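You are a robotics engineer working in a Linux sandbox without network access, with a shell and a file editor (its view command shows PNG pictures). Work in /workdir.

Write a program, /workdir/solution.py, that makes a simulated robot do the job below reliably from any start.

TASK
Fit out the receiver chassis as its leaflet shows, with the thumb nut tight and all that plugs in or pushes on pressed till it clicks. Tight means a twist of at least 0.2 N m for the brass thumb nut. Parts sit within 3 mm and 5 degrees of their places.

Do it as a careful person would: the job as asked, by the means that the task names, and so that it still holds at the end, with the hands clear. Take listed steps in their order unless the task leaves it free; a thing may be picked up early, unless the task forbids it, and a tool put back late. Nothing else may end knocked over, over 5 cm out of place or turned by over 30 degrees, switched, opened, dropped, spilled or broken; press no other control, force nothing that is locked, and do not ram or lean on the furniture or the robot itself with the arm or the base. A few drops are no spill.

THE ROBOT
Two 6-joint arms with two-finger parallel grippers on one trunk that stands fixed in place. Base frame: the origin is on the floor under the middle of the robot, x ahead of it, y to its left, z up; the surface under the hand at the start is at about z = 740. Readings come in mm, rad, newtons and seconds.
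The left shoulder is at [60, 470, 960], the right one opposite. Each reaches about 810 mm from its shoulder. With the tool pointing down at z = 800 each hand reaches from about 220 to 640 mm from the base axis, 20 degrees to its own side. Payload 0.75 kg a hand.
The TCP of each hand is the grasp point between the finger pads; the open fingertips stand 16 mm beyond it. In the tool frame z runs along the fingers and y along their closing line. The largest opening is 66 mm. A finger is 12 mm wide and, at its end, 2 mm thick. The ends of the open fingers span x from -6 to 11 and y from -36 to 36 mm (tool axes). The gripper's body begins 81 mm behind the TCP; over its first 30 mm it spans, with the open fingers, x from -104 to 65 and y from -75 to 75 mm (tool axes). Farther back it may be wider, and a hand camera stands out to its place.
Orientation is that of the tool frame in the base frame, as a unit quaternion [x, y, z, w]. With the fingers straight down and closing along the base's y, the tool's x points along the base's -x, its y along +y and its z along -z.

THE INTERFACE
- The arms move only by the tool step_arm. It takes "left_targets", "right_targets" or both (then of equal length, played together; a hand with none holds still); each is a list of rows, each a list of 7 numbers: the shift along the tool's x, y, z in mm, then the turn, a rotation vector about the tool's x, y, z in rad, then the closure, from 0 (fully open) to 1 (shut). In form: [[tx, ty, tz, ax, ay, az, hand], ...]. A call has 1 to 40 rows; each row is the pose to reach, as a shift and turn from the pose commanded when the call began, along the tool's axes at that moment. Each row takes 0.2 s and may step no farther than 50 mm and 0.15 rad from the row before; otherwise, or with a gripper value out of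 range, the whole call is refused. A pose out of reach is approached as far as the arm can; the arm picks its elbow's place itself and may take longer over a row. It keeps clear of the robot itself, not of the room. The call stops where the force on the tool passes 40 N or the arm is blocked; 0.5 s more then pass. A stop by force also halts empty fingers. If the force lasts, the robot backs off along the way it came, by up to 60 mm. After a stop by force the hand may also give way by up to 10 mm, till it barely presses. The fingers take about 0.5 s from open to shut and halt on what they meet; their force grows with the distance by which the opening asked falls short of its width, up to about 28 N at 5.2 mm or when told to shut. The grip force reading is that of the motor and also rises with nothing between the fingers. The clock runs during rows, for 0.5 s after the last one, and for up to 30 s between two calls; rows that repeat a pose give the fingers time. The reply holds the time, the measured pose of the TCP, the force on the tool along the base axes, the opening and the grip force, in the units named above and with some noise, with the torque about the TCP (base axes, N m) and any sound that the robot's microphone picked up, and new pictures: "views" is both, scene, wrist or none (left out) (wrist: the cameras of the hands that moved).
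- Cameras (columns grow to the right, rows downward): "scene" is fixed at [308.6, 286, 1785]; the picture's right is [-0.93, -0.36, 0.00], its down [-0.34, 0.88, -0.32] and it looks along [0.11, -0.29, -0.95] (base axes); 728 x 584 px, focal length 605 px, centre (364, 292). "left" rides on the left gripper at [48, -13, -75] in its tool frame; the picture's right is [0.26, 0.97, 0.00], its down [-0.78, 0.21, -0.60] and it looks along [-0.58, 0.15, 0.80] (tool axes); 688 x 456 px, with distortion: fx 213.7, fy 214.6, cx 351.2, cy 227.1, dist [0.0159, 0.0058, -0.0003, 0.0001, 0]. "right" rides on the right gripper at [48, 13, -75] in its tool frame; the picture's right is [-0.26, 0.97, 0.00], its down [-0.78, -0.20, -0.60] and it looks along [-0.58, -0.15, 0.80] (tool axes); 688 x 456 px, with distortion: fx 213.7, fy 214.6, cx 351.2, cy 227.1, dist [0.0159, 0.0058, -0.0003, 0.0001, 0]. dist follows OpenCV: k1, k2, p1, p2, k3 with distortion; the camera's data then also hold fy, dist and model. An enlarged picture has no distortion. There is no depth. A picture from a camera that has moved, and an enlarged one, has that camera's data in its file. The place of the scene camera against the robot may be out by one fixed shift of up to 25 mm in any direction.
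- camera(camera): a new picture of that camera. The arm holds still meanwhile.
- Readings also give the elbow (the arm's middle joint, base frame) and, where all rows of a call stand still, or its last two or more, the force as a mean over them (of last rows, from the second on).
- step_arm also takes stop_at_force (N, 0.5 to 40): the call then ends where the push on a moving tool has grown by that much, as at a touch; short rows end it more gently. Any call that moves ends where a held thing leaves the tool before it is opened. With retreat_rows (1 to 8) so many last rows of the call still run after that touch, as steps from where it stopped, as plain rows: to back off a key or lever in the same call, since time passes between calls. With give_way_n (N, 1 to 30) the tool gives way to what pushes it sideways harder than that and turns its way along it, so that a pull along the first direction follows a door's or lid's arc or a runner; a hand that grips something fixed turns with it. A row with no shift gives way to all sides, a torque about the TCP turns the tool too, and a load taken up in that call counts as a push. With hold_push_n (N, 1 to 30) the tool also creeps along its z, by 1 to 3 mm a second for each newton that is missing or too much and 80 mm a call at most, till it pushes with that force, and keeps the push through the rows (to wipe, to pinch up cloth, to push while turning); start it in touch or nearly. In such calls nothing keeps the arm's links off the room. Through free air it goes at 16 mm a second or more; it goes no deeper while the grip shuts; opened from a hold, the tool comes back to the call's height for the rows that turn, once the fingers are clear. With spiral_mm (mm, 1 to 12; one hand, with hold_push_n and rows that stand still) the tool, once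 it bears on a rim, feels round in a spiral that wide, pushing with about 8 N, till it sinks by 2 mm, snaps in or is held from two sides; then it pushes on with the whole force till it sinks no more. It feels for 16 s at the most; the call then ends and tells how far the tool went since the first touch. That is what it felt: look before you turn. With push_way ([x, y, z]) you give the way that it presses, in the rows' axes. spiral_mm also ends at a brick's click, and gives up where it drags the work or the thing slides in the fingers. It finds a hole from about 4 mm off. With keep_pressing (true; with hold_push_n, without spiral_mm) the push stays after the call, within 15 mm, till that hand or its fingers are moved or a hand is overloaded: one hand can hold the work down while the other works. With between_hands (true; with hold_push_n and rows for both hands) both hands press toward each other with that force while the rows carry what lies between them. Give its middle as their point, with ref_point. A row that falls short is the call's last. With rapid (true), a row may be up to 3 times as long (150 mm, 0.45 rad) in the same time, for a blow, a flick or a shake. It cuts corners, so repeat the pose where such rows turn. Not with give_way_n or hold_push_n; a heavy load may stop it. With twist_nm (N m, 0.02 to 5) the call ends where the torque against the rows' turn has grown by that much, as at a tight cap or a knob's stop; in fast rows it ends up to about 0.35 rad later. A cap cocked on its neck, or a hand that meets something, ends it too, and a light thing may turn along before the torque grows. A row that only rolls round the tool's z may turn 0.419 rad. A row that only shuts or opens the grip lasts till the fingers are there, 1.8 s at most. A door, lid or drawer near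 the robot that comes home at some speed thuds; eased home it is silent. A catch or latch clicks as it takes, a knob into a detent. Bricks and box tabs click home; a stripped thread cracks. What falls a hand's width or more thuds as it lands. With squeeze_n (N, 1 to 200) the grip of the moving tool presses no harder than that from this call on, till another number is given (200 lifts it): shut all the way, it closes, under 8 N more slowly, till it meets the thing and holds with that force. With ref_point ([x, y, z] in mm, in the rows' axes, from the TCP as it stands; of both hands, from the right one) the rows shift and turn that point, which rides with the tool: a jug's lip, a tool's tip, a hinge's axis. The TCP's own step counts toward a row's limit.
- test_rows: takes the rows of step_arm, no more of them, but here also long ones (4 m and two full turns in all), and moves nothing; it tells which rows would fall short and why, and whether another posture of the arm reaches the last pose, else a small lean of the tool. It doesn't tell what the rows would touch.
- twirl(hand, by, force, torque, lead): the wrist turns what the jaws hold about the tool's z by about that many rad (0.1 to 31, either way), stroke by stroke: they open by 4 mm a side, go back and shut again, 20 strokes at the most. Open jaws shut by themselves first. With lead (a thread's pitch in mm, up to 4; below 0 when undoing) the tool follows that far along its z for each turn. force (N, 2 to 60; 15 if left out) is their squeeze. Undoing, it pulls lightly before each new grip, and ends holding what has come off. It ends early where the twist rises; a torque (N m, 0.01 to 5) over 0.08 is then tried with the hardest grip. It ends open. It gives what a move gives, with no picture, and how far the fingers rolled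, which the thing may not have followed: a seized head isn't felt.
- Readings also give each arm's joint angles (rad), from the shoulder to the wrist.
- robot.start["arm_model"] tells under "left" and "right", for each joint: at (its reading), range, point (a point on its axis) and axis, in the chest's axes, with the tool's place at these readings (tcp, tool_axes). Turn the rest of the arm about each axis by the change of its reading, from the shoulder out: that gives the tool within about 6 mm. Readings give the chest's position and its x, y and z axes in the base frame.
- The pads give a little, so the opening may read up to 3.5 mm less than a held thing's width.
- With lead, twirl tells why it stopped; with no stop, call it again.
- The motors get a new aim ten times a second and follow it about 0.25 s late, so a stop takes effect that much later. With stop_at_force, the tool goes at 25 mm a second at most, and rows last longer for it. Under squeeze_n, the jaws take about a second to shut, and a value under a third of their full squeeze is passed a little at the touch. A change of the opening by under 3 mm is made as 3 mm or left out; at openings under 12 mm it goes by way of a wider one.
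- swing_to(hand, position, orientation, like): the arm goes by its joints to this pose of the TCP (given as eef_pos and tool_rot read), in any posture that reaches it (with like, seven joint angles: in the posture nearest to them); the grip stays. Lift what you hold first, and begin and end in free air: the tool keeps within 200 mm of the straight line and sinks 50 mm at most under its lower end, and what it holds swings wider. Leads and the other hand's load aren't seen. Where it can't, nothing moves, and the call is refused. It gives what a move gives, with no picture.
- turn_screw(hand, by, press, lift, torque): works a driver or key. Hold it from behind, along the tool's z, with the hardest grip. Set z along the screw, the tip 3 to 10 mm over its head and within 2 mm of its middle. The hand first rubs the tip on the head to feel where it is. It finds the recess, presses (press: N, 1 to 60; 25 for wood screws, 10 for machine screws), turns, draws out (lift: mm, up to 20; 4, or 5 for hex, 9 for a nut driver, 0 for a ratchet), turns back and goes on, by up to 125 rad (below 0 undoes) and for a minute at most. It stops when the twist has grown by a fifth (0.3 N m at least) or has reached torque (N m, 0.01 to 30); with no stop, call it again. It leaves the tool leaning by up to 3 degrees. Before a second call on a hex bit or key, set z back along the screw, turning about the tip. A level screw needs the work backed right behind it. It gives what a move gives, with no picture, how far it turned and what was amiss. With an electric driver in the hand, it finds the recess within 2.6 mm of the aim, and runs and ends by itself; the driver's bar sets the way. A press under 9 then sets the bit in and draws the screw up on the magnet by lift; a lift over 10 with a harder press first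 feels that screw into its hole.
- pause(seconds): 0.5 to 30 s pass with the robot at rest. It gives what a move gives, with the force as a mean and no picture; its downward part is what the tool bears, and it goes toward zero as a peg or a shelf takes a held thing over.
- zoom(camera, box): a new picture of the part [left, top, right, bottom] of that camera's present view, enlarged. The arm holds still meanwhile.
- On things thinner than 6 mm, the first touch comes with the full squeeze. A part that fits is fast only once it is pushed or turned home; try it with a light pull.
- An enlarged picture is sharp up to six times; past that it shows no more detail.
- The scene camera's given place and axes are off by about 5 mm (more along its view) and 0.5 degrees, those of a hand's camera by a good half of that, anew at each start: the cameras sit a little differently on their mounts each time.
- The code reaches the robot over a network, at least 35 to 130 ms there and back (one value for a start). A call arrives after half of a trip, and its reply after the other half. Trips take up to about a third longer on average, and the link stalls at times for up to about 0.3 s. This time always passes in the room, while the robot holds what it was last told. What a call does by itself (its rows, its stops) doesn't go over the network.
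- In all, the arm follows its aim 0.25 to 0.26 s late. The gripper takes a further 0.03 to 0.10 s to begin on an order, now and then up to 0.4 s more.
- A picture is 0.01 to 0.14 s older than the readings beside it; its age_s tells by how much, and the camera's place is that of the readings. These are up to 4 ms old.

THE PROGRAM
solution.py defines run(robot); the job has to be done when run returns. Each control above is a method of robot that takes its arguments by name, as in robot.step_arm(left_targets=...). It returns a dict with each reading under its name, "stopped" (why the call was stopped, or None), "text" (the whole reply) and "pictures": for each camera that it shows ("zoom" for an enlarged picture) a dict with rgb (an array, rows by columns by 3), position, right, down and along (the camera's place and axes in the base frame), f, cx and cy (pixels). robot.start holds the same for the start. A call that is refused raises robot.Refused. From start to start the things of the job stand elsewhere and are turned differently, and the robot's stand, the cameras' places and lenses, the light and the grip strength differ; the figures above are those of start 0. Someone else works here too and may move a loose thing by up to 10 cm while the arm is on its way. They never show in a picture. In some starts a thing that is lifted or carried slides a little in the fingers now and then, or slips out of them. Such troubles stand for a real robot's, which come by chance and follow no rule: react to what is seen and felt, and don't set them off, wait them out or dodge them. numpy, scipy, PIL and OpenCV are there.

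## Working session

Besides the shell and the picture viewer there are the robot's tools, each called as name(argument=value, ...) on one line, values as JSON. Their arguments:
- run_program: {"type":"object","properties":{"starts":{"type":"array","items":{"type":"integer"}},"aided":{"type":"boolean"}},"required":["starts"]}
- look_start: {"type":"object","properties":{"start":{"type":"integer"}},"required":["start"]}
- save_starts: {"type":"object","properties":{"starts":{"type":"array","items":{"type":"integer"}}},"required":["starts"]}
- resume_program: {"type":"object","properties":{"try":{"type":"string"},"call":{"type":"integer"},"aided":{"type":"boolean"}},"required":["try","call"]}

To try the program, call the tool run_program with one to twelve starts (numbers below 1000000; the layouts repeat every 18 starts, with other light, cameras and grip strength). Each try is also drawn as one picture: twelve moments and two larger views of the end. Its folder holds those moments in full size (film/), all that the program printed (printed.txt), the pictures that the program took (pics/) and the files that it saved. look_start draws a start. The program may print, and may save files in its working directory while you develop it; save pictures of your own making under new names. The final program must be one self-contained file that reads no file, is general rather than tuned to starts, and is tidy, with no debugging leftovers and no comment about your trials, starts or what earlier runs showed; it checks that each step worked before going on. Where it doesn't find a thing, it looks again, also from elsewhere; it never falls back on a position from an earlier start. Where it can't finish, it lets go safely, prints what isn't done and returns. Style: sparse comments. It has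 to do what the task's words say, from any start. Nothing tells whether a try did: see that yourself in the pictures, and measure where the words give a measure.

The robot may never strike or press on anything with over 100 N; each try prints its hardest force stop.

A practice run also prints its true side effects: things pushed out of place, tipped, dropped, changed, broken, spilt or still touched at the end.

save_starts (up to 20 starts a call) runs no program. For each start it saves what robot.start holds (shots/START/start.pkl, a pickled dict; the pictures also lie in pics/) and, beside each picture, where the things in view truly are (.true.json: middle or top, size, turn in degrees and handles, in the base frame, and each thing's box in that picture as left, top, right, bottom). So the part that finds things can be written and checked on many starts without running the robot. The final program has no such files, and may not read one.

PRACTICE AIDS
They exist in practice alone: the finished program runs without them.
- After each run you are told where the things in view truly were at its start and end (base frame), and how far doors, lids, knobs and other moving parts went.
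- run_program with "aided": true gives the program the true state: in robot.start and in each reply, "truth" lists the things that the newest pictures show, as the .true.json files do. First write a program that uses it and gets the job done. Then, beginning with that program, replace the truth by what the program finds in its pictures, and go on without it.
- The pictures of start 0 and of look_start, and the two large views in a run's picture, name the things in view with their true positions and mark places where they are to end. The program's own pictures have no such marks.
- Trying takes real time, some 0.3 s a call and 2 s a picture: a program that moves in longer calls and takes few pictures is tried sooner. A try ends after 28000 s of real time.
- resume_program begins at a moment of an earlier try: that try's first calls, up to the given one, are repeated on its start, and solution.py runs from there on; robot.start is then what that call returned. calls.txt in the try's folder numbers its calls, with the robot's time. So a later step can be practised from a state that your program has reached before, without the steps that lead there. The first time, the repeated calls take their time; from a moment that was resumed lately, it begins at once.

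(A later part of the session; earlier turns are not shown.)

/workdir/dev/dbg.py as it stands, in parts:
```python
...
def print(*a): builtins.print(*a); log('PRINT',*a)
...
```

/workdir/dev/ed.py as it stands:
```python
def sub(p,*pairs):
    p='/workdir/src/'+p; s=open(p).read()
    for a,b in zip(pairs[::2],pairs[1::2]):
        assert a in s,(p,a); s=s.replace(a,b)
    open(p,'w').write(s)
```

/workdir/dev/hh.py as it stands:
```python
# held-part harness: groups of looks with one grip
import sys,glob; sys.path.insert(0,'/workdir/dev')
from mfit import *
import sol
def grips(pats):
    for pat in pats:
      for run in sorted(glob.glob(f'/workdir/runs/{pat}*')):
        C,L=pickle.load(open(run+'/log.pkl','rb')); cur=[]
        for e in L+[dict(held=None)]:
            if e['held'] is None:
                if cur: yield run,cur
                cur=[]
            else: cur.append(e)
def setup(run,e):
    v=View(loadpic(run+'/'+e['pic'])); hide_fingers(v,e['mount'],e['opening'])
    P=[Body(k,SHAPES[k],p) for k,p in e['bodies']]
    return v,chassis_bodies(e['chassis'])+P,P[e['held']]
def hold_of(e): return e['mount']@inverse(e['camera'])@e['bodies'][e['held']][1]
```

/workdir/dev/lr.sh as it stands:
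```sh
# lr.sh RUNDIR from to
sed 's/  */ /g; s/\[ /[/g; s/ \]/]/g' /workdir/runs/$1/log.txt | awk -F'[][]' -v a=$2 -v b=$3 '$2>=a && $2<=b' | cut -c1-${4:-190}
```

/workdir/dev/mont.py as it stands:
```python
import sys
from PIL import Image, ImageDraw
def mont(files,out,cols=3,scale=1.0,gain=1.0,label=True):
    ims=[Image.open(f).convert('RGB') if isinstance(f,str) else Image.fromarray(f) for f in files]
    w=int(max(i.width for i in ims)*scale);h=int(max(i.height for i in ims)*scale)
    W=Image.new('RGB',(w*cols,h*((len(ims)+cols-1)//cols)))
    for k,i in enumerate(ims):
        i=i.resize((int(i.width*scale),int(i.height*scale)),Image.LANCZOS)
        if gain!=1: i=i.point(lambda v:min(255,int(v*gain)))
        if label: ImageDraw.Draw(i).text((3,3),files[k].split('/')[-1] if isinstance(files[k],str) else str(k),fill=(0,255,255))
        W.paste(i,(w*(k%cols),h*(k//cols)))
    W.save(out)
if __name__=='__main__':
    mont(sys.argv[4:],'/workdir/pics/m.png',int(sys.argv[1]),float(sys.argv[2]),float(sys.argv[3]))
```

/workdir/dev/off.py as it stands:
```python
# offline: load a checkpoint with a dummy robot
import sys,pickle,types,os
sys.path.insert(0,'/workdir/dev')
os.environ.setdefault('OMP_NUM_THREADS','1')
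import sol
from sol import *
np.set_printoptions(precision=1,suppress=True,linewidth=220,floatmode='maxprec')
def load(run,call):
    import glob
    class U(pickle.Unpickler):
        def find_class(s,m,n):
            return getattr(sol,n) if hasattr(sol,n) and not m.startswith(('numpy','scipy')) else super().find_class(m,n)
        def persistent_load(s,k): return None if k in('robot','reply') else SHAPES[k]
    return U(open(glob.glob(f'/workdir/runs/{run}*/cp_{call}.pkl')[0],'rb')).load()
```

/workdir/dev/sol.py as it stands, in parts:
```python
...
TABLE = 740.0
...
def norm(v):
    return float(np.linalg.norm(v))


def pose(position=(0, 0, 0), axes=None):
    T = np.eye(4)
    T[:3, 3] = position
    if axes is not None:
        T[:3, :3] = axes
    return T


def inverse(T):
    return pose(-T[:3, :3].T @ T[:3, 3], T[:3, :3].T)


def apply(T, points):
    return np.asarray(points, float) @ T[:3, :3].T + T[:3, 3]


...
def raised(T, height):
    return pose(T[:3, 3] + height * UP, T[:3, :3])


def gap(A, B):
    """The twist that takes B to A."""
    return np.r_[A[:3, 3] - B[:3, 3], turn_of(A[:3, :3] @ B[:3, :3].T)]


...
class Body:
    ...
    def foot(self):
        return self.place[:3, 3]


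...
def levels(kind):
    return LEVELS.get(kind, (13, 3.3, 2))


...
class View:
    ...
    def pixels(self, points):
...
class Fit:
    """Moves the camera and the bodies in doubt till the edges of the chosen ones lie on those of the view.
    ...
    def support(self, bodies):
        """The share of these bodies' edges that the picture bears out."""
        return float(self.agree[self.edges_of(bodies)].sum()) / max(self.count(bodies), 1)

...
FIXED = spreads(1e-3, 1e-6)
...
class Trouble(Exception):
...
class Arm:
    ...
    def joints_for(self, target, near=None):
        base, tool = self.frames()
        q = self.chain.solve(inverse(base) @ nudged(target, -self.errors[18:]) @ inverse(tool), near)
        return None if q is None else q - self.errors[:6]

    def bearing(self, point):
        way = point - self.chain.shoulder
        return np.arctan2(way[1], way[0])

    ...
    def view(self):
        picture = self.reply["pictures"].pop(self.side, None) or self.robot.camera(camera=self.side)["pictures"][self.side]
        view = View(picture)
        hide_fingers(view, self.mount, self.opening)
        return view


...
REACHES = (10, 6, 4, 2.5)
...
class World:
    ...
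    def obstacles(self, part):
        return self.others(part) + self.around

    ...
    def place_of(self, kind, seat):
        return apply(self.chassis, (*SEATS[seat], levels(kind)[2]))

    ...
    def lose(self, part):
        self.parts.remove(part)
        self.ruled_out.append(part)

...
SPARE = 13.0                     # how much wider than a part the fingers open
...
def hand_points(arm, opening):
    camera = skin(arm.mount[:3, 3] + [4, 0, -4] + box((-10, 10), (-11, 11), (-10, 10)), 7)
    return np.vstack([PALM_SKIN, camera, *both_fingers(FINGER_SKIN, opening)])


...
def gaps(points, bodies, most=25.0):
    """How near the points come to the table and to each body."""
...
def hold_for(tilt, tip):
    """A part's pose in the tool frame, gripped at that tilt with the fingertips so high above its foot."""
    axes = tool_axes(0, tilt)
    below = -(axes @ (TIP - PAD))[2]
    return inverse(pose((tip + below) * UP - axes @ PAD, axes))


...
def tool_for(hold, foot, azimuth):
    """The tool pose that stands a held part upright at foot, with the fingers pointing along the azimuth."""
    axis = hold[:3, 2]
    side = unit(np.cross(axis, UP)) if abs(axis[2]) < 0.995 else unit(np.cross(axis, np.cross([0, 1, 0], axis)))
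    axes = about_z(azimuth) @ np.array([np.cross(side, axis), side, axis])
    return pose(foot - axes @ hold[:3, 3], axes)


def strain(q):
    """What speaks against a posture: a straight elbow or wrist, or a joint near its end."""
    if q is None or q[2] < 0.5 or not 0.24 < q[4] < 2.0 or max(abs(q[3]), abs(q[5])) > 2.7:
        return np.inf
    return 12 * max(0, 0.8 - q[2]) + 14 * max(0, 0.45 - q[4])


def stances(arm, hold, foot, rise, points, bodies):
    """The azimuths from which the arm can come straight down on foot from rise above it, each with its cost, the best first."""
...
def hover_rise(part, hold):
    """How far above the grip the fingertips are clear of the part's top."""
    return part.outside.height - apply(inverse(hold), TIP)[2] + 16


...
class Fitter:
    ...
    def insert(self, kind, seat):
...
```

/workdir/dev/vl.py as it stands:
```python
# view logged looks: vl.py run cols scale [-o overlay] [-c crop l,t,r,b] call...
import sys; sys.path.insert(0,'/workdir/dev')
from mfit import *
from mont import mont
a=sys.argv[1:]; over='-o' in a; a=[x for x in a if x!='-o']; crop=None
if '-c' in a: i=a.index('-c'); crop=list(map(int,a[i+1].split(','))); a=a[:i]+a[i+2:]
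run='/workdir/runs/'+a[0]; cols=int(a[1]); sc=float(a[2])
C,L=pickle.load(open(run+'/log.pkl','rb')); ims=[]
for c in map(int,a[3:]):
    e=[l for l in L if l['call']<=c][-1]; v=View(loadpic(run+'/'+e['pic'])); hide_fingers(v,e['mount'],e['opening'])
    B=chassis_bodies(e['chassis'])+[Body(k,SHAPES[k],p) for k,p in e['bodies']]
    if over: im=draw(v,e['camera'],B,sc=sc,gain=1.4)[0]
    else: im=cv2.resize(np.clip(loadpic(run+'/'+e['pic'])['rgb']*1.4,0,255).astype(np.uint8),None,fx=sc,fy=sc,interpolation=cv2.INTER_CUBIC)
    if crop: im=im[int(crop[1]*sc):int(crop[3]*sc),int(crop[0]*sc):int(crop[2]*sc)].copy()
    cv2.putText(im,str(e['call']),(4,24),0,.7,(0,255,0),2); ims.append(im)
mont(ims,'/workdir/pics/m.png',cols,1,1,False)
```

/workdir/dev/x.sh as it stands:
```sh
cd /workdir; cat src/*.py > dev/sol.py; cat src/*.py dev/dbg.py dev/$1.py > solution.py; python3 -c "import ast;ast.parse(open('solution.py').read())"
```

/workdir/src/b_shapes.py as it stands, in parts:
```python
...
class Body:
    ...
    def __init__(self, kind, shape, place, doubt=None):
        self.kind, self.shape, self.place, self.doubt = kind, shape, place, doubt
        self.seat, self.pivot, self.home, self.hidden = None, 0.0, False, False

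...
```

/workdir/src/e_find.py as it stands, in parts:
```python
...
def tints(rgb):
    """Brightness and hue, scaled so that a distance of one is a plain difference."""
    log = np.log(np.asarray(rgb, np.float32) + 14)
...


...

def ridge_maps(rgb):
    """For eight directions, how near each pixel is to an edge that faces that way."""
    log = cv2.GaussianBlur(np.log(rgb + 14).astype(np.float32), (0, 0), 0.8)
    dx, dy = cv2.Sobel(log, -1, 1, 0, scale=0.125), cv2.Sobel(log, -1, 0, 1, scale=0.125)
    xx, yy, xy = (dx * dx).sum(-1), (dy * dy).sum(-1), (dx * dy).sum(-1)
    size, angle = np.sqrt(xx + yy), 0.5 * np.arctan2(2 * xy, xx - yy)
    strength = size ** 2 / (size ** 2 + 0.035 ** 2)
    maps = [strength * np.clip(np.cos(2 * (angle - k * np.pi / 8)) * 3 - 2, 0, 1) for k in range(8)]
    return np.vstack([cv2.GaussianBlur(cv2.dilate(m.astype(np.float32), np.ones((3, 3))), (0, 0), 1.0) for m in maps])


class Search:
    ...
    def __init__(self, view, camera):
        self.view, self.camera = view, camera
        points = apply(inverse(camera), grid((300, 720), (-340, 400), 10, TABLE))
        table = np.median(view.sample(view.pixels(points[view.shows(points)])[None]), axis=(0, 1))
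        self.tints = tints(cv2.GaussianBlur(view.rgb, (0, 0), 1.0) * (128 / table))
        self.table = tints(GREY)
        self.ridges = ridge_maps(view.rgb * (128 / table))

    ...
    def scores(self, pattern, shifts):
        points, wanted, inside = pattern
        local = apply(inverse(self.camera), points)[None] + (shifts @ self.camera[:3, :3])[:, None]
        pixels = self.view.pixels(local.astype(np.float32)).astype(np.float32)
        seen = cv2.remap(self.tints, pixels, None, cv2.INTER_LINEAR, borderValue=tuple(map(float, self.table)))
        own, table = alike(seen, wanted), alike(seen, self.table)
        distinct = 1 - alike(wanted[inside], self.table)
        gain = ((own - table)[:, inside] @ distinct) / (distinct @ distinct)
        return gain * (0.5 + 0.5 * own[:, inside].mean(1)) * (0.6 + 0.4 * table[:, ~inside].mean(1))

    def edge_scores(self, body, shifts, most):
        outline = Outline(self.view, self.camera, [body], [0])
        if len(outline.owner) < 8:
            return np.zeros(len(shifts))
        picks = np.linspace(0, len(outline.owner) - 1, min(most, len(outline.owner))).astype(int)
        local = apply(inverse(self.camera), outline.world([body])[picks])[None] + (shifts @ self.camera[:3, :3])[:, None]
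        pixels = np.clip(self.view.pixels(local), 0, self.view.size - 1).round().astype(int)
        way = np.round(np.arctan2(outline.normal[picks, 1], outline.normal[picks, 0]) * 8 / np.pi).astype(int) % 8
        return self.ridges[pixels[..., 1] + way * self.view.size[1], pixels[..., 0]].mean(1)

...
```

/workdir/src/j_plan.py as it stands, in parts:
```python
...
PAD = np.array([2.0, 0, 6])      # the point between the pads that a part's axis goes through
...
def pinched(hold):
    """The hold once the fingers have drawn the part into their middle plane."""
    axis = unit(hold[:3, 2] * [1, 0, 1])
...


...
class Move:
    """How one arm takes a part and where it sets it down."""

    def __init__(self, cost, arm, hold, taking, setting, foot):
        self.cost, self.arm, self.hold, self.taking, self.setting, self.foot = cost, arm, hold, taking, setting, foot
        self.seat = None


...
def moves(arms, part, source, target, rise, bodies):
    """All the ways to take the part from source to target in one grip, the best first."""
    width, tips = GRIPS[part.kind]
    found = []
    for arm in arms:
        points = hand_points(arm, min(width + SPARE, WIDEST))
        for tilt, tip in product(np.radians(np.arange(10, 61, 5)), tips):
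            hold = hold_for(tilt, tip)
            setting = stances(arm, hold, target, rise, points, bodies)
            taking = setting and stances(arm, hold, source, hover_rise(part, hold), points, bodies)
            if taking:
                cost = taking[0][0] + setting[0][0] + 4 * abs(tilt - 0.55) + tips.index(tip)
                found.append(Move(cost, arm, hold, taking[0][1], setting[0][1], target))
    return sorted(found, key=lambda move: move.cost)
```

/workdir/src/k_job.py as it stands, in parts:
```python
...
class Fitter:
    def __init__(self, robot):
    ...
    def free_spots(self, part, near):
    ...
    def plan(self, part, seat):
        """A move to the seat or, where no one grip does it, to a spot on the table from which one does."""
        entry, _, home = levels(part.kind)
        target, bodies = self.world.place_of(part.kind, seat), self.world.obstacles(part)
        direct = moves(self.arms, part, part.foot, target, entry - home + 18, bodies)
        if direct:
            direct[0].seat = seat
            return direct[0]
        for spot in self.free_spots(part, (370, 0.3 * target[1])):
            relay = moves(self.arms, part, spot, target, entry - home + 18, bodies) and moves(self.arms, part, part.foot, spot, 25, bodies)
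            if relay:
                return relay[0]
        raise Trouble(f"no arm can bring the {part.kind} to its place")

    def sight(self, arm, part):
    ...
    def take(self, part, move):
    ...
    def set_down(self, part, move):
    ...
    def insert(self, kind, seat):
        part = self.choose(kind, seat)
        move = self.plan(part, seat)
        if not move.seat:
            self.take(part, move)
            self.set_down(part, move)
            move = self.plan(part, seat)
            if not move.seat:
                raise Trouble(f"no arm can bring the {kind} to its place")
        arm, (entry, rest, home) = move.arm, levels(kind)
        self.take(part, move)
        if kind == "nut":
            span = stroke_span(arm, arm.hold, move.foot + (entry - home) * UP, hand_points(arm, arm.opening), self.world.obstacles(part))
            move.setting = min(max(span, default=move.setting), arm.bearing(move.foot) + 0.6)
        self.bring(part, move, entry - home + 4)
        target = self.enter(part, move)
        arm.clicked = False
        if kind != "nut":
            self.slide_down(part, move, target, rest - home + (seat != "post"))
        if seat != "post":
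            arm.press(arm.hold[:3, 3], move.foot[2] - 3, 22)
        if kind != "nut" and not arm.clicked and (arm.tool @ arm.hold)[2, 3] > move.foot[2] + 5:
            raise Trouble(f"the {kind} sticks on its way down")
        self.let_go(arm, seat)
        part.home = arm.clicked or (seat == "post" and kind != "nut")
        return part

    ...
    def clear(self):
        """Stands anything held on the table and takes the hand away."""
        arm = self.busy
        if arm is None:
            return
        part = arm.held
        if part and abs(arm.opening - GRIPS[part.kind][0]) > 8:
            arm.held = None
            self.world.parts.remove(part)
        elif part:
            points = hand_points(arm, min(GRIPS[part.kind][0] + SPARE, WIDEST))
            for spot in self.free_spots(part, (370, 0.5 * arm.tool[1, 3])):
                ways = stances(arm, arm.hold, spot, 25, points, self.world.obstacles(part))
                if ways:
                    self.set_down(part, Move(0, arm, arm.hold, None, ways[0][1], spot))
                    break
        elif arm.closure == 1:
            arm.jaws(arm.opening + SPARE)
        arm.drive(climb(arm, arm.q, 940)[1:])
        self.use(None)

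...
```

```bash
cd /workdir && ls -la runs/032_start27 runs/032_start27/pics | head -50; cat runs/032_start27/calls.txt | cut -c1-200; cat runs/032_start27/log.txt; free -m; nproc; ulimit -a | head -20; dmesg 2>/dev/null | tail -5; cat /sys/fs/cgroup/memory.max /sys/fs/cgroup/memory.peak /sys/fs/cgroup/memory.events 2>/dev/null
```

```text
runs/032_start27:
total 1192
drwxr-xr-x  4 agent agent    4096 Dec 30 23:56 .
drwxr-xr-x 64 agent agent    4096 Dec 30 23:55 ..
-rw-r--r--  1 agent agent     180 Jan  1  1970 calls.txt
drwxr-xr-x  2 agent agent    4096 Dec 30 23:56 film
-rw-r--r--  1 agent agent 1100037 Jan  1  1970 film.png
-rw-r--r--  1 agent agent       0 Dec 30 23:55 log.txt
drwxr-xr-x  2 agent agent    4096 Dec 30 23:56 pics
-rw-r--r--  1 agent agent       0 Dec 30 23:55 printed.txt
-rw-r--r--  1 agent agent   94337 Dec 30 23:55 solution.py

runs/032_start27/pics:
total 8324
drwxr-xr-x 2 agent agent   4096 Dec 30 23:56 .
drwxr-xr-x 4 agent agent   4096 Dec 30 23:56 ..
-rw-r--r-- 1 agent agent    272 Jan  1  1970 000_left.json
-rw-r--r-- 1 agent agent 494938 Jan  1  1970 000_left.png
-rw-r--r-- 1 agent agent    273 Jan  1  1970 000_right.json
-rw-r--r-- 1 agent agent 440219 Jan  1  1970 000_right.png
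-rw-r--r-- 1 agent agent    194 Jan  1  1970 000_scene.json
-rw-r--r-- 1 agent agent 736616 Jan  1  1970 000_scene.png
-rw-r--r-- 1 agent agent    195 Jan  1  1970 005_scene.json
-rw-r--r-- 1 agent agent 729043 Jan  1  1970 005_scene.png
-rw-r--r-- 1 agent agent    197 Jan  1  1970 006_zoom.json
-rw-r--r-- 1 agent agent 714209 Jan  1  1970 006_zoom.png
-rw-r--r-- 1 agent agent    196 Jan  1  1970 007_zoom.json
-rw-r--r-- 1 agent agent 662819 Jan  1  1970 007_zoom.png
-rw-r--r-- 1 agent agent    197 Jan  1  1970 008_zoom.json
-rw-r--r-- 1 agent agent 628378 Jan  1  1970 008_zoom.png
-rw-r--r-- 1 agent agent    197 Jan  1  1970 009_zoom.json
-rw-r--r-- 1 agent agent 763941 Jan  1  1970 009_zoom.png
-rw-r--r-- 1 agent agent    196 Jan  1  1970 010_zoom.json
-rw-r--r-- 1 agent agent 702377 Jan  1  1970 010_zoom.png
-rw-r--r-- 1 agent agent    197 Jan  1  1970 011_zoom.json
-rw-r--r-- 1 agent agent 627210 Jan  1  1970 011_zoom.png
-rw-r--r-- 1 agent agent    198 Jan  1  1970 012_zoom.json
-rw-r--r-- 1 agent agent 675891 Jan  1  1970 012_zoom.png
-rw-r--r-- 1 agent agent    197 Jan  1  1970 013_zoom.json
-rw-r--r-- 1 agent agent 639680 Jan  1  1970 013_zoom.png
-rw-r--r-- 1 agent agent    198 Jan  1  1970 014_zoom.json
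-rw-r--r-- 1 agent agent 619175 Jan  1  1970 014_zoom.png
1 5.7 s step_arm
2 11.1 s step_arm
3 11.2 s camera
4 11.3 s zoom
5 11.4 s zoom
6 11.4 s zoom
7 11.5 s zoom
8 11.6 s zoom
9 11.7 s zoom
10 11.8 s zoom
11 11.9 s zoom
12 12.0 s zoom
               total        used        free      shared  buff/cache   available
Mem:            3984         371        3228          13         616        3613
Swap:              0           0           0
2
real-time non-blocking time  (microseconds, -R) unlimited
core file size              (blocks, -c) 0
data seg size               (kbytes, -d) unlimited
scheduling priority                 (-e) 0
file size                   (blocks, -f) unlimited
pending signals                     (-i) 15873
max locked memory           (kbytes, -l) 8192
max memory size             (kbytes, -m) unlimited
open files                          (-n) 20000
pipe size                (512 bytes, -p) 8
POSIX message queues         (bytes, -q) 819200
real-time priority                  (-r) 0
stack size                  (kbytes, -s) 8192
cpu time                   (seconds, -t) unlimited
max user processes                  (-u) 15873
virtual memory              (kbytes, -v) unlimited
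file locks                          (-x) unlimited
```

```bash
cd /workdir && python3 - <<'E'
import sys; sys.path.insert(0,'dev')
from ed import sub
sub('e_find.py','''def ridge_maps(rgb):
    """For eight directions, how near each pixel is to an edge that faces that way."""
''','''def in_strips(function, picture, height=150, rim=10):
    """Works through a big picture in overlapping strips, to spare memory."""
    return np.concatenate([function(picture[max(top - rim, 0):top + height + rim])[min(top, rim):][:height]
                           for top in range(0, len(picture), height)])


def ridge_maps(rgb):
    """For eight directions, how near each pixel is to an edge that faces that way, from 0 to 255."""
''','''    maps = [strength * np.clip(np.cos(2 * (angle - k * np.pi / 8)) * 3 - 2, 0, 1) for k in range(8)]
    return np.vstack([cv2.GaussianBlur(cv2.dilate(m.astype(np.float32), np.ones((3, 3))), (0, 0), 1.0) for m in maps])
''','''    maps = [(255 * strength * np.clip(np.cos(2 * (angle - k * np.pi / 8)) * 3 - 2, 0, 1)).round().astype(np.uint8) for k in range(8)]
    return np.dstack([cv2.GaussianBlur(cv2.dilate(m, np.ones((3, 3))), (0, 0), 1.0) for m in maps])
''','''        self.tints = tints(cv2.GaussianBlur(view.rgb, (0, 0), 1.0) * (128 / table))
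''','''        self.tints = in_strips(lambda rgb: tints(cv2.GaussianBlur(rgb, (0, 0), 1.0) * (128 / table)), view.rgb)
''','''ridge_maps(view.rgb * (128 / table))''','''in_strips(lambda rgb: ridge_maps(rgb * (128 / table)), view.rgb)''',
'''self.ridges[pixels[..., 1] + way * self.view.size[1], pixels[..., 0]].mean(1)''','''self.ridges[pixels[..., 1], pixels[..., 0], way].mean(1) / 255''',
'''        points, wanted, inside = pattern
        local =''','''        if len(shifts) > 600:
            return np.concatenate([self.scores(pattern, some) for some in np.array_split(shifts, len(shifts) // 500 + 1)])
        points, wanted, inside = pattern
        local =''')
E
sh dev/x.sh full; python3 dev/t_mem.py 032_start27; cat > dev/q2.py <<'E'
import sys; sys.path.insert(0,'/workdir/dev')
from off import *
import glob
print(glob.glob('/workdir/runs/032_start32/cp*'))
J=load('032_start32',74); W=J.world
print([(p.kind,p.foot.round()[:2].tolist(),round(p.worth,2)) for p in W.loose])
p=[p for p in W.parts if p.kind=='nut'][0]; B=W.obstacles(p)
for arm in J.arms[:1]:
  for tilt in range(10,61,5):
    h=hold_for(np.radians(tilt),5); pts=hand_points(arm,24.4+SPARE); s=''
    for sw in range(-70,71,10):
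        T=tool_for(h,p.foot,arm.bearing(p.foot)+np.radians(sw)); c=strain(arm.joints_for(T))+.3*strain(arm.joints_for(raised(T,hover_rise(p,h)))); g=gaps(apply(T,pts),B)
        s+=' %6s'%('-' if c==np.inf else '%d%s'%(g.min(),(B+[types.SimpleNamespace(kind='tab')])[g.argmin()].kind[:3]))
    print(tilt,s,len(stances(arm,h,W.place_of('nut','post'),30,pts,B)))
E
python3 dev/q2.py
```

```text
base 81
peak 267 cpu 12.284165447 [] [549.  30. 786.]
['/workdir/runs/032_start32/cp_48.pkl', '/workdir/runs/032_start32/cp_22.pkl', '/workdir/runs/032_start32/cp_74.pkl']
[('brown knob', [335.0, -238.0], np.float32(1.28)), ('black knob', [466.0, -191.0], np.float32(1.24)), ('black knob', [486.0, -257.0], np.float32(1.24)), ('voltage plug', [538.0, 330.0], np.float32(1.2)), ('short tube', [655.0, -292.0], np.float32(1.18)), ('copper can', [587.0, -196.0], np.float32(1.18)), ('tall tube', [720.0, 279.0], np.float32(1.16)), ('red coil', [515.0, -209.0], np.float32(1.14)), ('green coil', [403.0, -168.0], np.float32(1.14)), ('copper can', [467.0, 242.0], np.float32(1.11)), ('short tube', [704.0, 146.0], np.float32(1.1)), ('capacitor', [576.0, 230.0], np.float32(1.09)), ('red tube', [619.0, 339.0], np.float32(1.07)), ('yellow coil', [597.0, -306.0], np.float32(1.07)), ('yellow tube', [655.0, -206.0], np.float32(1.06)), ('screen', [715.0, -182.0], np.float32(1.02)), ('screen', [737.0, -309.0], np.float32(0.89)), ('nut', [517.0, 211.0], np.float32(0.8))]
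10    0cop   0cop   0cop   0cop   0cap   0cap   0dec   0dec   0dec   0dec   0dec   0dec   0dec   0dec   0dec 0
15    0cop   0cop   0cop   0cop   0cop   0cap   1dec   0dec   0dec   0dec   0dec   0dec   0dec   0dec   0dec 5
20    0cop   0cop   0cop   0cop   0cop   0cop   0cop   0cop   0dec   0dec   0dec   0dec   0dec   0dec   0dec 9
25    0cop   0cop   0cop   0cop   0cop   0cop   0cop   0cop   1cop   0dec   0dec   0dec   0dec   0dec   0dec 11
30    0cop   0cop   0cop   0cop   0cop   0cop      -      -      -   0dec   0dec   0dec   0dec   0dec   0dec 12
35    0cop   0cop   0cop   0cop   0cop   0cop      -      -      -      -   0dec   0dec   0dec   0dec   0dec 13
40    0cop   0cop   0cop   0cop   0cop   0cop      -      -      -   0dec   0dec   0dec   0dec   0dec   0dec 13
45    0cop   0cop   0cop   0cop   0cop   0cop      -      -      -   0dec   0dec   0dec   0dec   0dec   0dec 12
50    0cop   0cop   0cop   0cop   0cop   0cop      -      -      -   0dec   0dec   0dec   0dec   0dec   0dec 10
55    0vol   0cop   0cop   0cop   0cop      -      -      -      -      -   0dec   0dec   0dec   0dec   0dec 11
60    0vol   0cop   0cop   0cop      -      -      -      -      -      -      -   0dec   0dec   0dec   0dec 12
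```

```bash
cd /workdir && for d in runs/032*; do echo $d; sed 's/  */ /g; s/\[ /[/g; s/ \]/]/g' $d/log.txt | awk '/=====/{k=$3" "$4} /REHOLD|LOW/{print k": "$0}' | sed 's/look . ov [0-9.]* ch [0-9./]* d [0-9. ]*//' | cut -c1-140 | head -12; done; cat runs/032*/log.txt | grep "  \*" | sed 's/^\[[0-9]*\]//; s/[0-9]\+/N/g' | sort | uniq -c
```

```text
runs/032_start20
yellow coil: [391] | held 0.42/194 [0.2 -0.1 0.7] [-12. -5.] REHOLD
runs/032_start21
runs/032_start22
nut post: [67] | held 0.43/34 [1.3 0.1 -1.1] [1. 55.] REHOLD
copper can: [502] | held 0.60/126 [-0.1 0.1 0.1] [12. 6.] REHOLD
runs/032_start23
yellow tube: [699] | yellow tube 0.75/77 d [0.3 0.4 -0.9] LOW red tube 0.21/33
runs/032_start24
yellow coil: [471] | held 0.38/195 [0.7 -0.1 0.9] [-14. -15.] REHOLD
copper can: [591] | held 0.62/124 [0.6 0. 0.7] [-12. 1.] REHOLD
short tube: [613] | held 0.62/159 [0.6 -0.1 -0.2] [1. -63.] REHOLD
red tube: [800] | held 0.55/103 [-0.1 0.2 -0.] [8. -3.] REHOLD
runs/032_start27
runs/032_start28
nut post: [73] | held 0.38/32 [0.2 -0.5 2.3] [-0. -190.] REHOLD
short tube: [614] | held 0.35/176 [-0.1 0.1 -4.9] [-1. -3.] REHOLD
tall tube: [736] | held 0.72/191 [0.1 0.2 -0.2] [-14. -44.] REHOLD
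runs/032_start29
nut post: [83] | held 0.40/34 [-0.4 -0.1 -2.8] [1. -64.] REHOLD
copper can: [561] | held 0.59/133 [-0.3 -0. -0.] [5. 8.] REHOLD
tall tube: [712] | held 0.62/173 [-1. 0.2 -1.6] [-26. 23.] REHOLD
runs/032_start30
runs/032_start32
runs/032_start33
runs/032_start34
nut post: [76] | held 0.34/34 [-0.2 -0.1 -0.] [1. -5.] REHOLD
black knob: [298] | held 0.37/48 [1.7 -0.1 2.2] [4. -5.] REHOLD
yellow coil: [393] | held 0.45/184 [-0.2 -0. 0.] [-3. -3.] REHOLD
screen EF1: [565] | held 0.42/170 [-1.8 -0. -9.] [-5. -31.] REHOLD
    153    * heard: snap
```

```bash
cd /workdir && sh dev/lr.sh 032_start28 66 112 160; echo; sh dev/lr.sh 032_start28 608 640 160; echo;  sh dev/lr.sh 032_start34 556 575 160; sh dev/lr.sh 032_start34 292 310 160
```

```text
[66] look l ov 0.67 ch 0.67/583 d 0.2 1 | plate 0.73/65 d [-0.5 -0.1 1.2]
[66] DONE plate post 24
[66] ===== nut post left t30 -50 +0 c11 [442.8 267.9 740.] [604.5 139.3 827.]
[67] look l ov 0.66 ch 0.71/183 d 0.7 1 | nut 0.52/41 d [-1.3 -0.1 0.]
[69] settle 2 [0.1 -1.3 -2.7]
[70] look l ov 0.56 ch 0.51/81 d 0.3 5 | nut 0.48/19 d [-1.3 2.8 -0.]
[71] settle 1 [1. -0.5 -1.2]
[72] jaws F [0.4 0.5 3.9] op 23.7 tcp [441.5 271.4 761.5]
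[73] look l ov 0.67 ch 0.75/129 d 0.1 5 | held 0.38/32 [0.2 -0.5 2.3] [-0. -190.] REHOLD
[74] look l ov 0.75 ch 0.75/400 d 0.7 4 | held 0.49/33 [0. -0.1 -0.1] [-0. 1.]
[75] look l ov 0.76 ch 0.75/381 d 0.3 0 | held 0.51/33 [-0.1 -0.1 -0.2] [0. 9.]
[76] settle 1 [0.3 -0.6 -0.1]
[82] lower (7.5) n 6 [0. -0.2 9.2] [-8. 4.3 12.1]
[84] bear 0 F [0.1 0.9 10.2] op 23.0 foot [604.5 138.6 836.] lean [-9. 6.]
[84] STARTNUT 9.0
[86] look l ov 0.74 ch 0.72/364 d 0.6 1 | held 0.53/34 [-2. 0.1 -1.] [1. 2.]
[93] settle 7 [2.7 -2.3 4.3]
[101] lower (7.5) n 8 [-0.3 -0.7 8.6] [-10.9 6.1 3.4]
[103] bear 0 F [-7.1 2.7 -0.6] op 23.0 foot [604.4 139.7 835.5] lean [-2. -10.]
[103] STARTNUT 8.5
[104] jaws F [5.5 -4.4 0.2] op 35.0 tcp [608.4 137.4 854.2]
[105] look l ov 0.76 ch 0.73/373 d 0.9 2 | nut 0.74/61 d [-0.1 -0.1 -2.5]
[106] settle 1 [0.6 0.6 1.1]
[106] h 6.0
[107] jaws F [-5.3 3.8 1.] op 23.5 tcp [604.5 139.2 849.7]
[109] bear 0 F [-6.2 2.3 -0.7] op 23.0 tcp [604.9 138.2 849.3]
[110] jaws F [0.3 0.3 0.] op 38.0 tcp [604.8 138. 849.4]
[111] look l ov 0.77 ch 0.76/360 d 0.3 0 | nut 0.84/56 d [-0. -0. -0.3]
[112] settle 1 [-0.1 -0.8 -1.3]
[112] h 5.6

[611] settle 4 [-0.2 -1. 0.5]
[612] jaws F [-1. -0.5 0.2] op 21.2 tcp [680.2 221.5 818.4]
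[613] look l ov 0.72 ch 0.67/22 d 0.1 1 | held 0.78/172 [0.4 -0. 0.1] [22. 2.]
[614] look l ov 0.75 ch 0.74/441 d 0.9 1 | held 0.35/176 [-0.1 0.1 -4.9] [-1. -3.] REHOLD
[616] look l ov 0.73 ch 0.72/495 d 0.2 2 | held 0.69/169 [0.1 0. -0.1] [0. 1.]
[618] settle 2 [-0.6 -0.9 -1.8]
[622] lower (7.0) n 4 [0.1 0.5 3.5] [-2.3 2.9 0.4]
[623] lower (2.3) n 1 [0.1 0.5 1.3] [-3. 2.7 1.8]
[624] bear 4 F [-1.2 1.6 6.8] op 20.2 foot [543.3 0.2 789.1] lean [-1. -12.]
[625] bear 7 F [0.1 0.3 9.6] op 20.2 foot [543.3 -0.1 788.9] lean [-1. -10.]
[626] bear 10 F [1. -1.1 13.1] op 20.2 foot [543.3 0.1 788.8] lean [-0. -11.]
[627] * heard: snap
[627] bear 13 F [-3.1 4.2 15.3] op 20.2 foot [543.3 0.7 787.6] lean [2. -16.]
[628] bear 0 F [4.8 -4.5 2.3] op 20.5 foot [543.2 0.8 787.5] lean [-4. -9.]
[629] jaws F [2.3 -1.7 0.3] op 34.5 tcp [542.4 1. 869.5]
[630] look l ov 0.75 ch 0.74/658 d 0.2 2 | short tube 0.75/139 d [0.2 -0.3 -0.]
[630] DONE short tube EF1 27
[630] ===== short tube EF2 right t30 +0 +0 c0 [648.2 -269.4 740.] [541.8 -104. 788.]
[634] look r ov 0.73 ch 0.70/25 d 0.6 2 | short tube 0.84/134 d [-0.3 0. -0.]
[634] settle 0 [0.6 1.3 2.8]
[635] look r ov 0.74 ch 0.43/8 d 0.2 1 | short tube 0.76/171 d [-0.2 0. -0.]
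[636] settle 1 [0.7 -0.6 0.8]
[637] jaws F [-1.6 -0.2 1.8] op 21.4 tcp [647.1 -269.8 818.6]
[638] look r ov 0.69 ch 0.60/17 d 0.1 1 | held 0.79/154 [0.2 -0.2 0.1] [14. -1.]
[639] look r ov 0.74 ch 0.76/695 d 0.6 4 | held 0.74/154 [0.2 -0.1 0.] [12. -2.]
[640] look r ov 0.74 ch 0.76/640 d 0.1 0 | held 0.73/154 [0.2 -0.1 0.] [13. -2.]
[640] settle 0 [-0.3 0.3 1.1]

[556] jaws F [2.9 0.9 0.3] op 34.2 tcp [550.1 -112.5 865.3]
[557] look r ov 0.74 ch 0.76/788 d 0.1 1 | short tube 0.76/137 d [0.3 0.2 0.]
[557] DONE short tube EF2 31
[557] ===== screen EF1 right t40 +0 +20 c2 [713.7 -188.5 740.] [551.7 -7.5 786.5]
[558] look r ov 0.74 ch 0.00/0 d 0.3 2 | screen 0.79/117 d [0.5 1.3 0.]
[559] settle 1 [-0.5 -0.6 -1.6]
[560] look r ov 0.65 ch 0.00/0 d 0.6 2 | screen 0.64/198 d [0.1 -0.1 -0.]
[563] settle 3 [0. -0.6 -0.9]
[564] jaws F [1.8 0. 1.] op 37.5 tcp [712.2 -188.8 816.5]
[565] look r ov 0.64 ch 0.00/0 d 1.1 1 | held 0.42/170 [-1.8 -0. -9.] [-5. -31.] REHOLD
[566] look r ov 0.74 ch 0.74/318 d 0.8 2 | held 0.69/163 [-0.1 0. 0.] [2. -1.]
[567] look r ov 0.74 ch 0.74/347 d 0.1 2 | held 0.72/163 [-0.1 0.1 0.1] [2. -1.]
[568] settle 1 [0.1 -0.7 -1.1]
[571] lower (73.5) n 3 [-1.8 -1.7 71.3] [-6.5 -5.7 -1.4]
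[295] settle 5 [-1. -0.1 -0.6]
[296] jaws F [2.8 1.8 -0.2] op 18.8 tcp [461.2 -223.8 764.8]
[297] look r ov 0.71 ch 0.75/129 d 0.3 4 | held 0.80/46 [1.9 -0.1 1.8] [0. -16.]
[298] look r ov 0.77 ch 0.79/372 d 0.9 3 | held 0.37/48 [1.7 -0.1 2.2] [4. -5.] REHOLD
[299] look r ov 0.77 ch 0.79/268 d 0.4 1 | held 0.87/45 [-0. -0.1 0.1] [5. 1.]
[303] settle 4 [0.6 0.2 0.2]
[307] lower (6.0) n 4 [-0.3 0.2 5.2] [-1.6 -0.9 0.9]
[308] lower (2.3) n 1 [0.1 0.3 2.4] [-2. -0.5 1.4]
[309] bear 4 F [0.4 0. 8.7] op 18.8 foot [485.7 -52.7 791.1] lean [-7. -10.]
[310] bear 7 F [-0.1 1.3 10.3] op 18.8 foot [485.6 -52.9 791.1] lean [-8. -7.]
```

```bash
cd /workdir && python3 dev/vl.py 032_start28 4 1.6 -o -c 240,40,460,330 73 74 614 615 && cp pics/m.png /tmp/a.png && python3 dev/vl.py 032_start34 4 1.6 -o -c 240,40,460,330 298 299 565 566 && python3 -c "
import cv2,numpy as np
cv2.imwrite('pics/m.png',np.vstack([cv2.imread('/tmp/a.png'),cv2.imread('pics/m.png')]))"
```

```text
(no output)
```

View /workdir/pics/m.png

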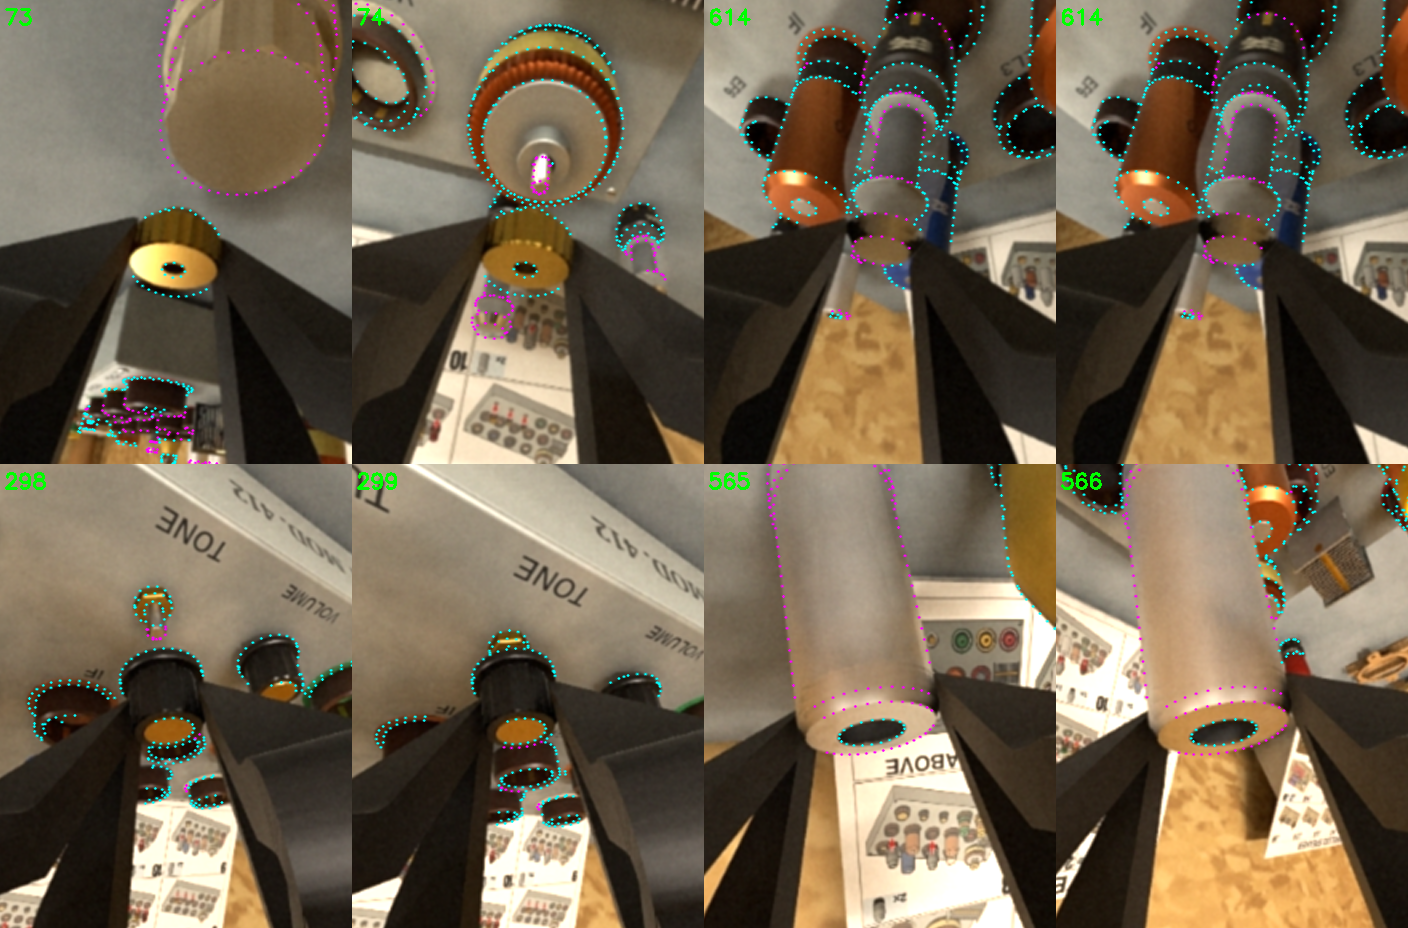

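```bash
cd /workdir && python3 - <<'E'
import sys; sys.path.insert(0,'dev')
from ed import sub
sub('k_job.py','''        """A move to the seat or, where no one grip does it, to a spot on the table from which one does."""
        entry, _, home = levels(part.kind)
        target, bodies = self.world.place_of(part.kind, seat), self.world.obstacles(part)
        direct = moves(self.arms, part, part.foot, target, entry - home + 18, bodies)
        if direct:
            direct[0].seat = seat
            return direct[0]
        for spot in self.free_spots(part, (370, 0.3 * target[1])):
            relay = moves(self.arms, part, spot, target, entry - home + 18, bodies) and moves(self.arms, part, part.foot, spot, 25, bodies)
            if relay:
                return relay[0]
        raise Trouble(f"no arm can bring the {part.kind} to its place")
''','''        """The next move: to the seat, else of a part that is in the way, else to a spot from which one grip does it."""
        entry, _, home = levels(part.kind)
        target, bodies, rise = self.world.place_of(part.kind, seat), self.world.obstacles(part), entry - home + 18
        direct = moves(self.arms, part, part.foot, target, rise, bodies)
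        if direct:
            direct[0].seat = seat
            return direct[0]
        for foot in (part.foot, target):
            if not moves(self.arms, part, foot, foot, 25, bodies):
                return self.make_room(part, foot)
        for spot in self.free_spots(part, (370, 0.3 * target[1]))[::3]:
            relay = moves(self.arms, part, spot, target, rise, bodies) and moves(self.arms, part, part.foot, spot, 25, bodies)
            if relay:
                return relay[0]
        raise Trouble(f"no arm can bring the {part.kind} to its place")

    def make_room(self, part, foot):
        """A move that stands aside a loose part which keeps the hands from having this one at foot."""
        world = self.world

        def rank(other):
            return not moves(self.arms, part, foot, foot, 25, [b for b in world.obstacles(part) if b is not other]), norm(other.foot - foot)

        for other in sorted((other for other in world.loose if other is not part and norm((other.foot - foot)[:2]) < 130), key=rank):
            if moves(self.arms, other, other.foot, other.foot, 25, world.obstacles(other)):
                for spot in [spot for spot in self.free_spots(other, other.foot[:2]) if norm(spot - foot) > 160][::3]:
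                    aside = moves(self.arms, other, other.foot, spot, 25, world.obstacles(other))
                    if aside:
                        return aside[0]
        if foot[2] < TABLE + 10 and part.worth < 0.8:
            world.lose(part)
        raise Trouble(f"no hand gets at the {part.kind} or its place")
''','''        if not move.seat:
            self.take(part, move)
            self.set_down(part, move)
            move = self.plan(part, seat)
            if not move.seat:
                raise Trouble(f"no arm can bring the {kind} to its place")
''','''        for _ in range(4):
            if not move.seat:
                self.take(move.part, move)
                self.set_down(move.part, move)
                move = self.plan(part, seat)
        if not move.seat:
            raise Trouble(f"no arm can bring the {kind} to its place")
''','Move(0, arm, arm.hold,','Move(0, arm, part, arm.hold,')
sub('j_plan.py','''    def __init__(self, cost, arm, hold, taking, setting, foot):
        self.cost, self.arm, self.hold, self.taking, self.setting, self.foot = cost, arm, hold, taking, setting, foot
        self.seat = None
''','''    def __init__(self, cost, arm, part, hold, taking, setting, foot):
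        self.cost, self.arm, self.part, self.hold = cost, arm, part, hold
        self.taking, self.setting, self.foot, self.seat = taking, setting, foot, None
''','Move(cost, arm, hold,','Move(cost, arm, part, hold,')
sub('b_shapes.py','''self.seat, self.pivot, self.home, self.hidden = None, 0.0, False, False''','''self.seat, self.pivot, self.home, self.hidden, self.worth = None, 0.0, False, False, 1.0''')
E
sh dev/x.sh full; cat > dev/q2.py <<'E'
import sys,time; sys.path.insert(0,'/workdir/dev')
from off import *
J=load('032_start32',74); W=J.world
p=[p for p in W.parts if p.kind=='nut'][0]
for i in range(3):
    t=time.time(); m=J.plan(p,'post'); print(m.part.kind,m.seat,m.foot,m.cost,time.time()-t)
    if m.seat: break
    m.part.place=pose(m.foot)
E
python3 dev/q2.py; cd dev; cat > h3.py <<'E'
from hh import *
# first held look of each nut/plate grip etc: support and pose from the prior
for run,G in grips(sys.argv[2:]):
    if G[0]['bodies'][G[0]['held']][0]!=sys.argv[1]: continue
    h0=None; s=''
    for e in G[:4]:
        v,B,p=setup(run,e); W=e['camera']@inverse(e['mount']); h=hold_of(e)
        if h0 is None:
            tilt=np.arccos(-e['tool'][2,2]); h0=pinched(inverse(e['tool'])@pose((e['tool']@h)[:3,3])); 
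            top=apply(h,(0,0,10)); h0[:3,3]+=top-apply(h0,(0,0,10))
        p.pivot=apply(inverse(h0),PAD)[2]; p.place=W@h0
        f=Fit(v,e['camera'],FIXED,B,[p],REACHES,None,{p:np.array([2,.6,2,.015,.03])},p)
        d=gap(inverse(h0)@inverse(W)@f.places[p],np.eye(4)); s+=' | %.2f %5.1f %5.1f %4.0f'%(f.support([p]),d[0],d[2],d[4]*1e3)
    print(run[-11:],s)
E
python3 h3.py nut 031 032_start2[0-489] 032_start3[34]
```

```text
copper can None [360. 240. 740.] 1.5018682992022683 1.7490339279174805
nut post [611.  124.8 827. ] 12.447789261814354 0.2313249111175537
031_start19  | 0.49   0.6  -0.1  -17 | 0.75   1.0  -0.3  -15 | 0.71   0.2  -0.1    2 | 0.70   0.3  -0.2    5
031_start25  | 0.59   0.2  -0.0   -8 | 0.74   1.7  -1.0   -6 | 0.73   0.8  -0.6   -4
031_start26  | 0.62  -0.4   0.3   11 | 0.83  -1.2   0.8   -7 | 0.81  -0.9   0.7   -8
031_start31  | 0.85  -0.3   0.4  -18 | 0.88  -0.5   0.2    7 | 0.81  -0.5   0.2    2
032_start20  | 0.55   0.0   0.0  -10 | 0.74   0.2  -0.2   -2 | 0.82  -0.1   0.0   -3
032_start21  | 0.51   0.4  -0.2   -4 | 0.80   1.8  -0.9   -3 | 0.77   0.0  -0.1    2
032_start22  | 0.52  -0.3   0.1   25 | 0.83  -0.4   0.7  -12 | 0.83   1.0  -0.1  -12
032_start23  | 0.77   0.3  -0.3    5 | 0.86   0.2  -0.0   -3 | 0.87   0.3  -0.1   -4
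032_start24  | 0.56   0.9  -0.4  -12 | 0.76  -0.3   0.1   -3 | 0.78   1.3  -0.7   -1
032_start28  | 0.42   1.2  -1.7   -2 | 0.66   0.9  -1.7    6 | 0.60   1.0  -1.8   10 | 0.57  -1.5  -2.1  -16
032_start29  | 0.58   1.2  -0.5  -19 | 0.70  -0.1  -2.4  -13 | 0.72  -0.0  -2.4  -10
032_start33  | 0.53   0.1   0.1   -9 | 0.64   0.5  -0.3   -5 | 0.77   0.1  -0.0   -7
032_start34  | 0.36  -0.8   0.5   -3 | 0.73   0.3  -0.1   -9 | 0.69   0.1   0.1  -10
```

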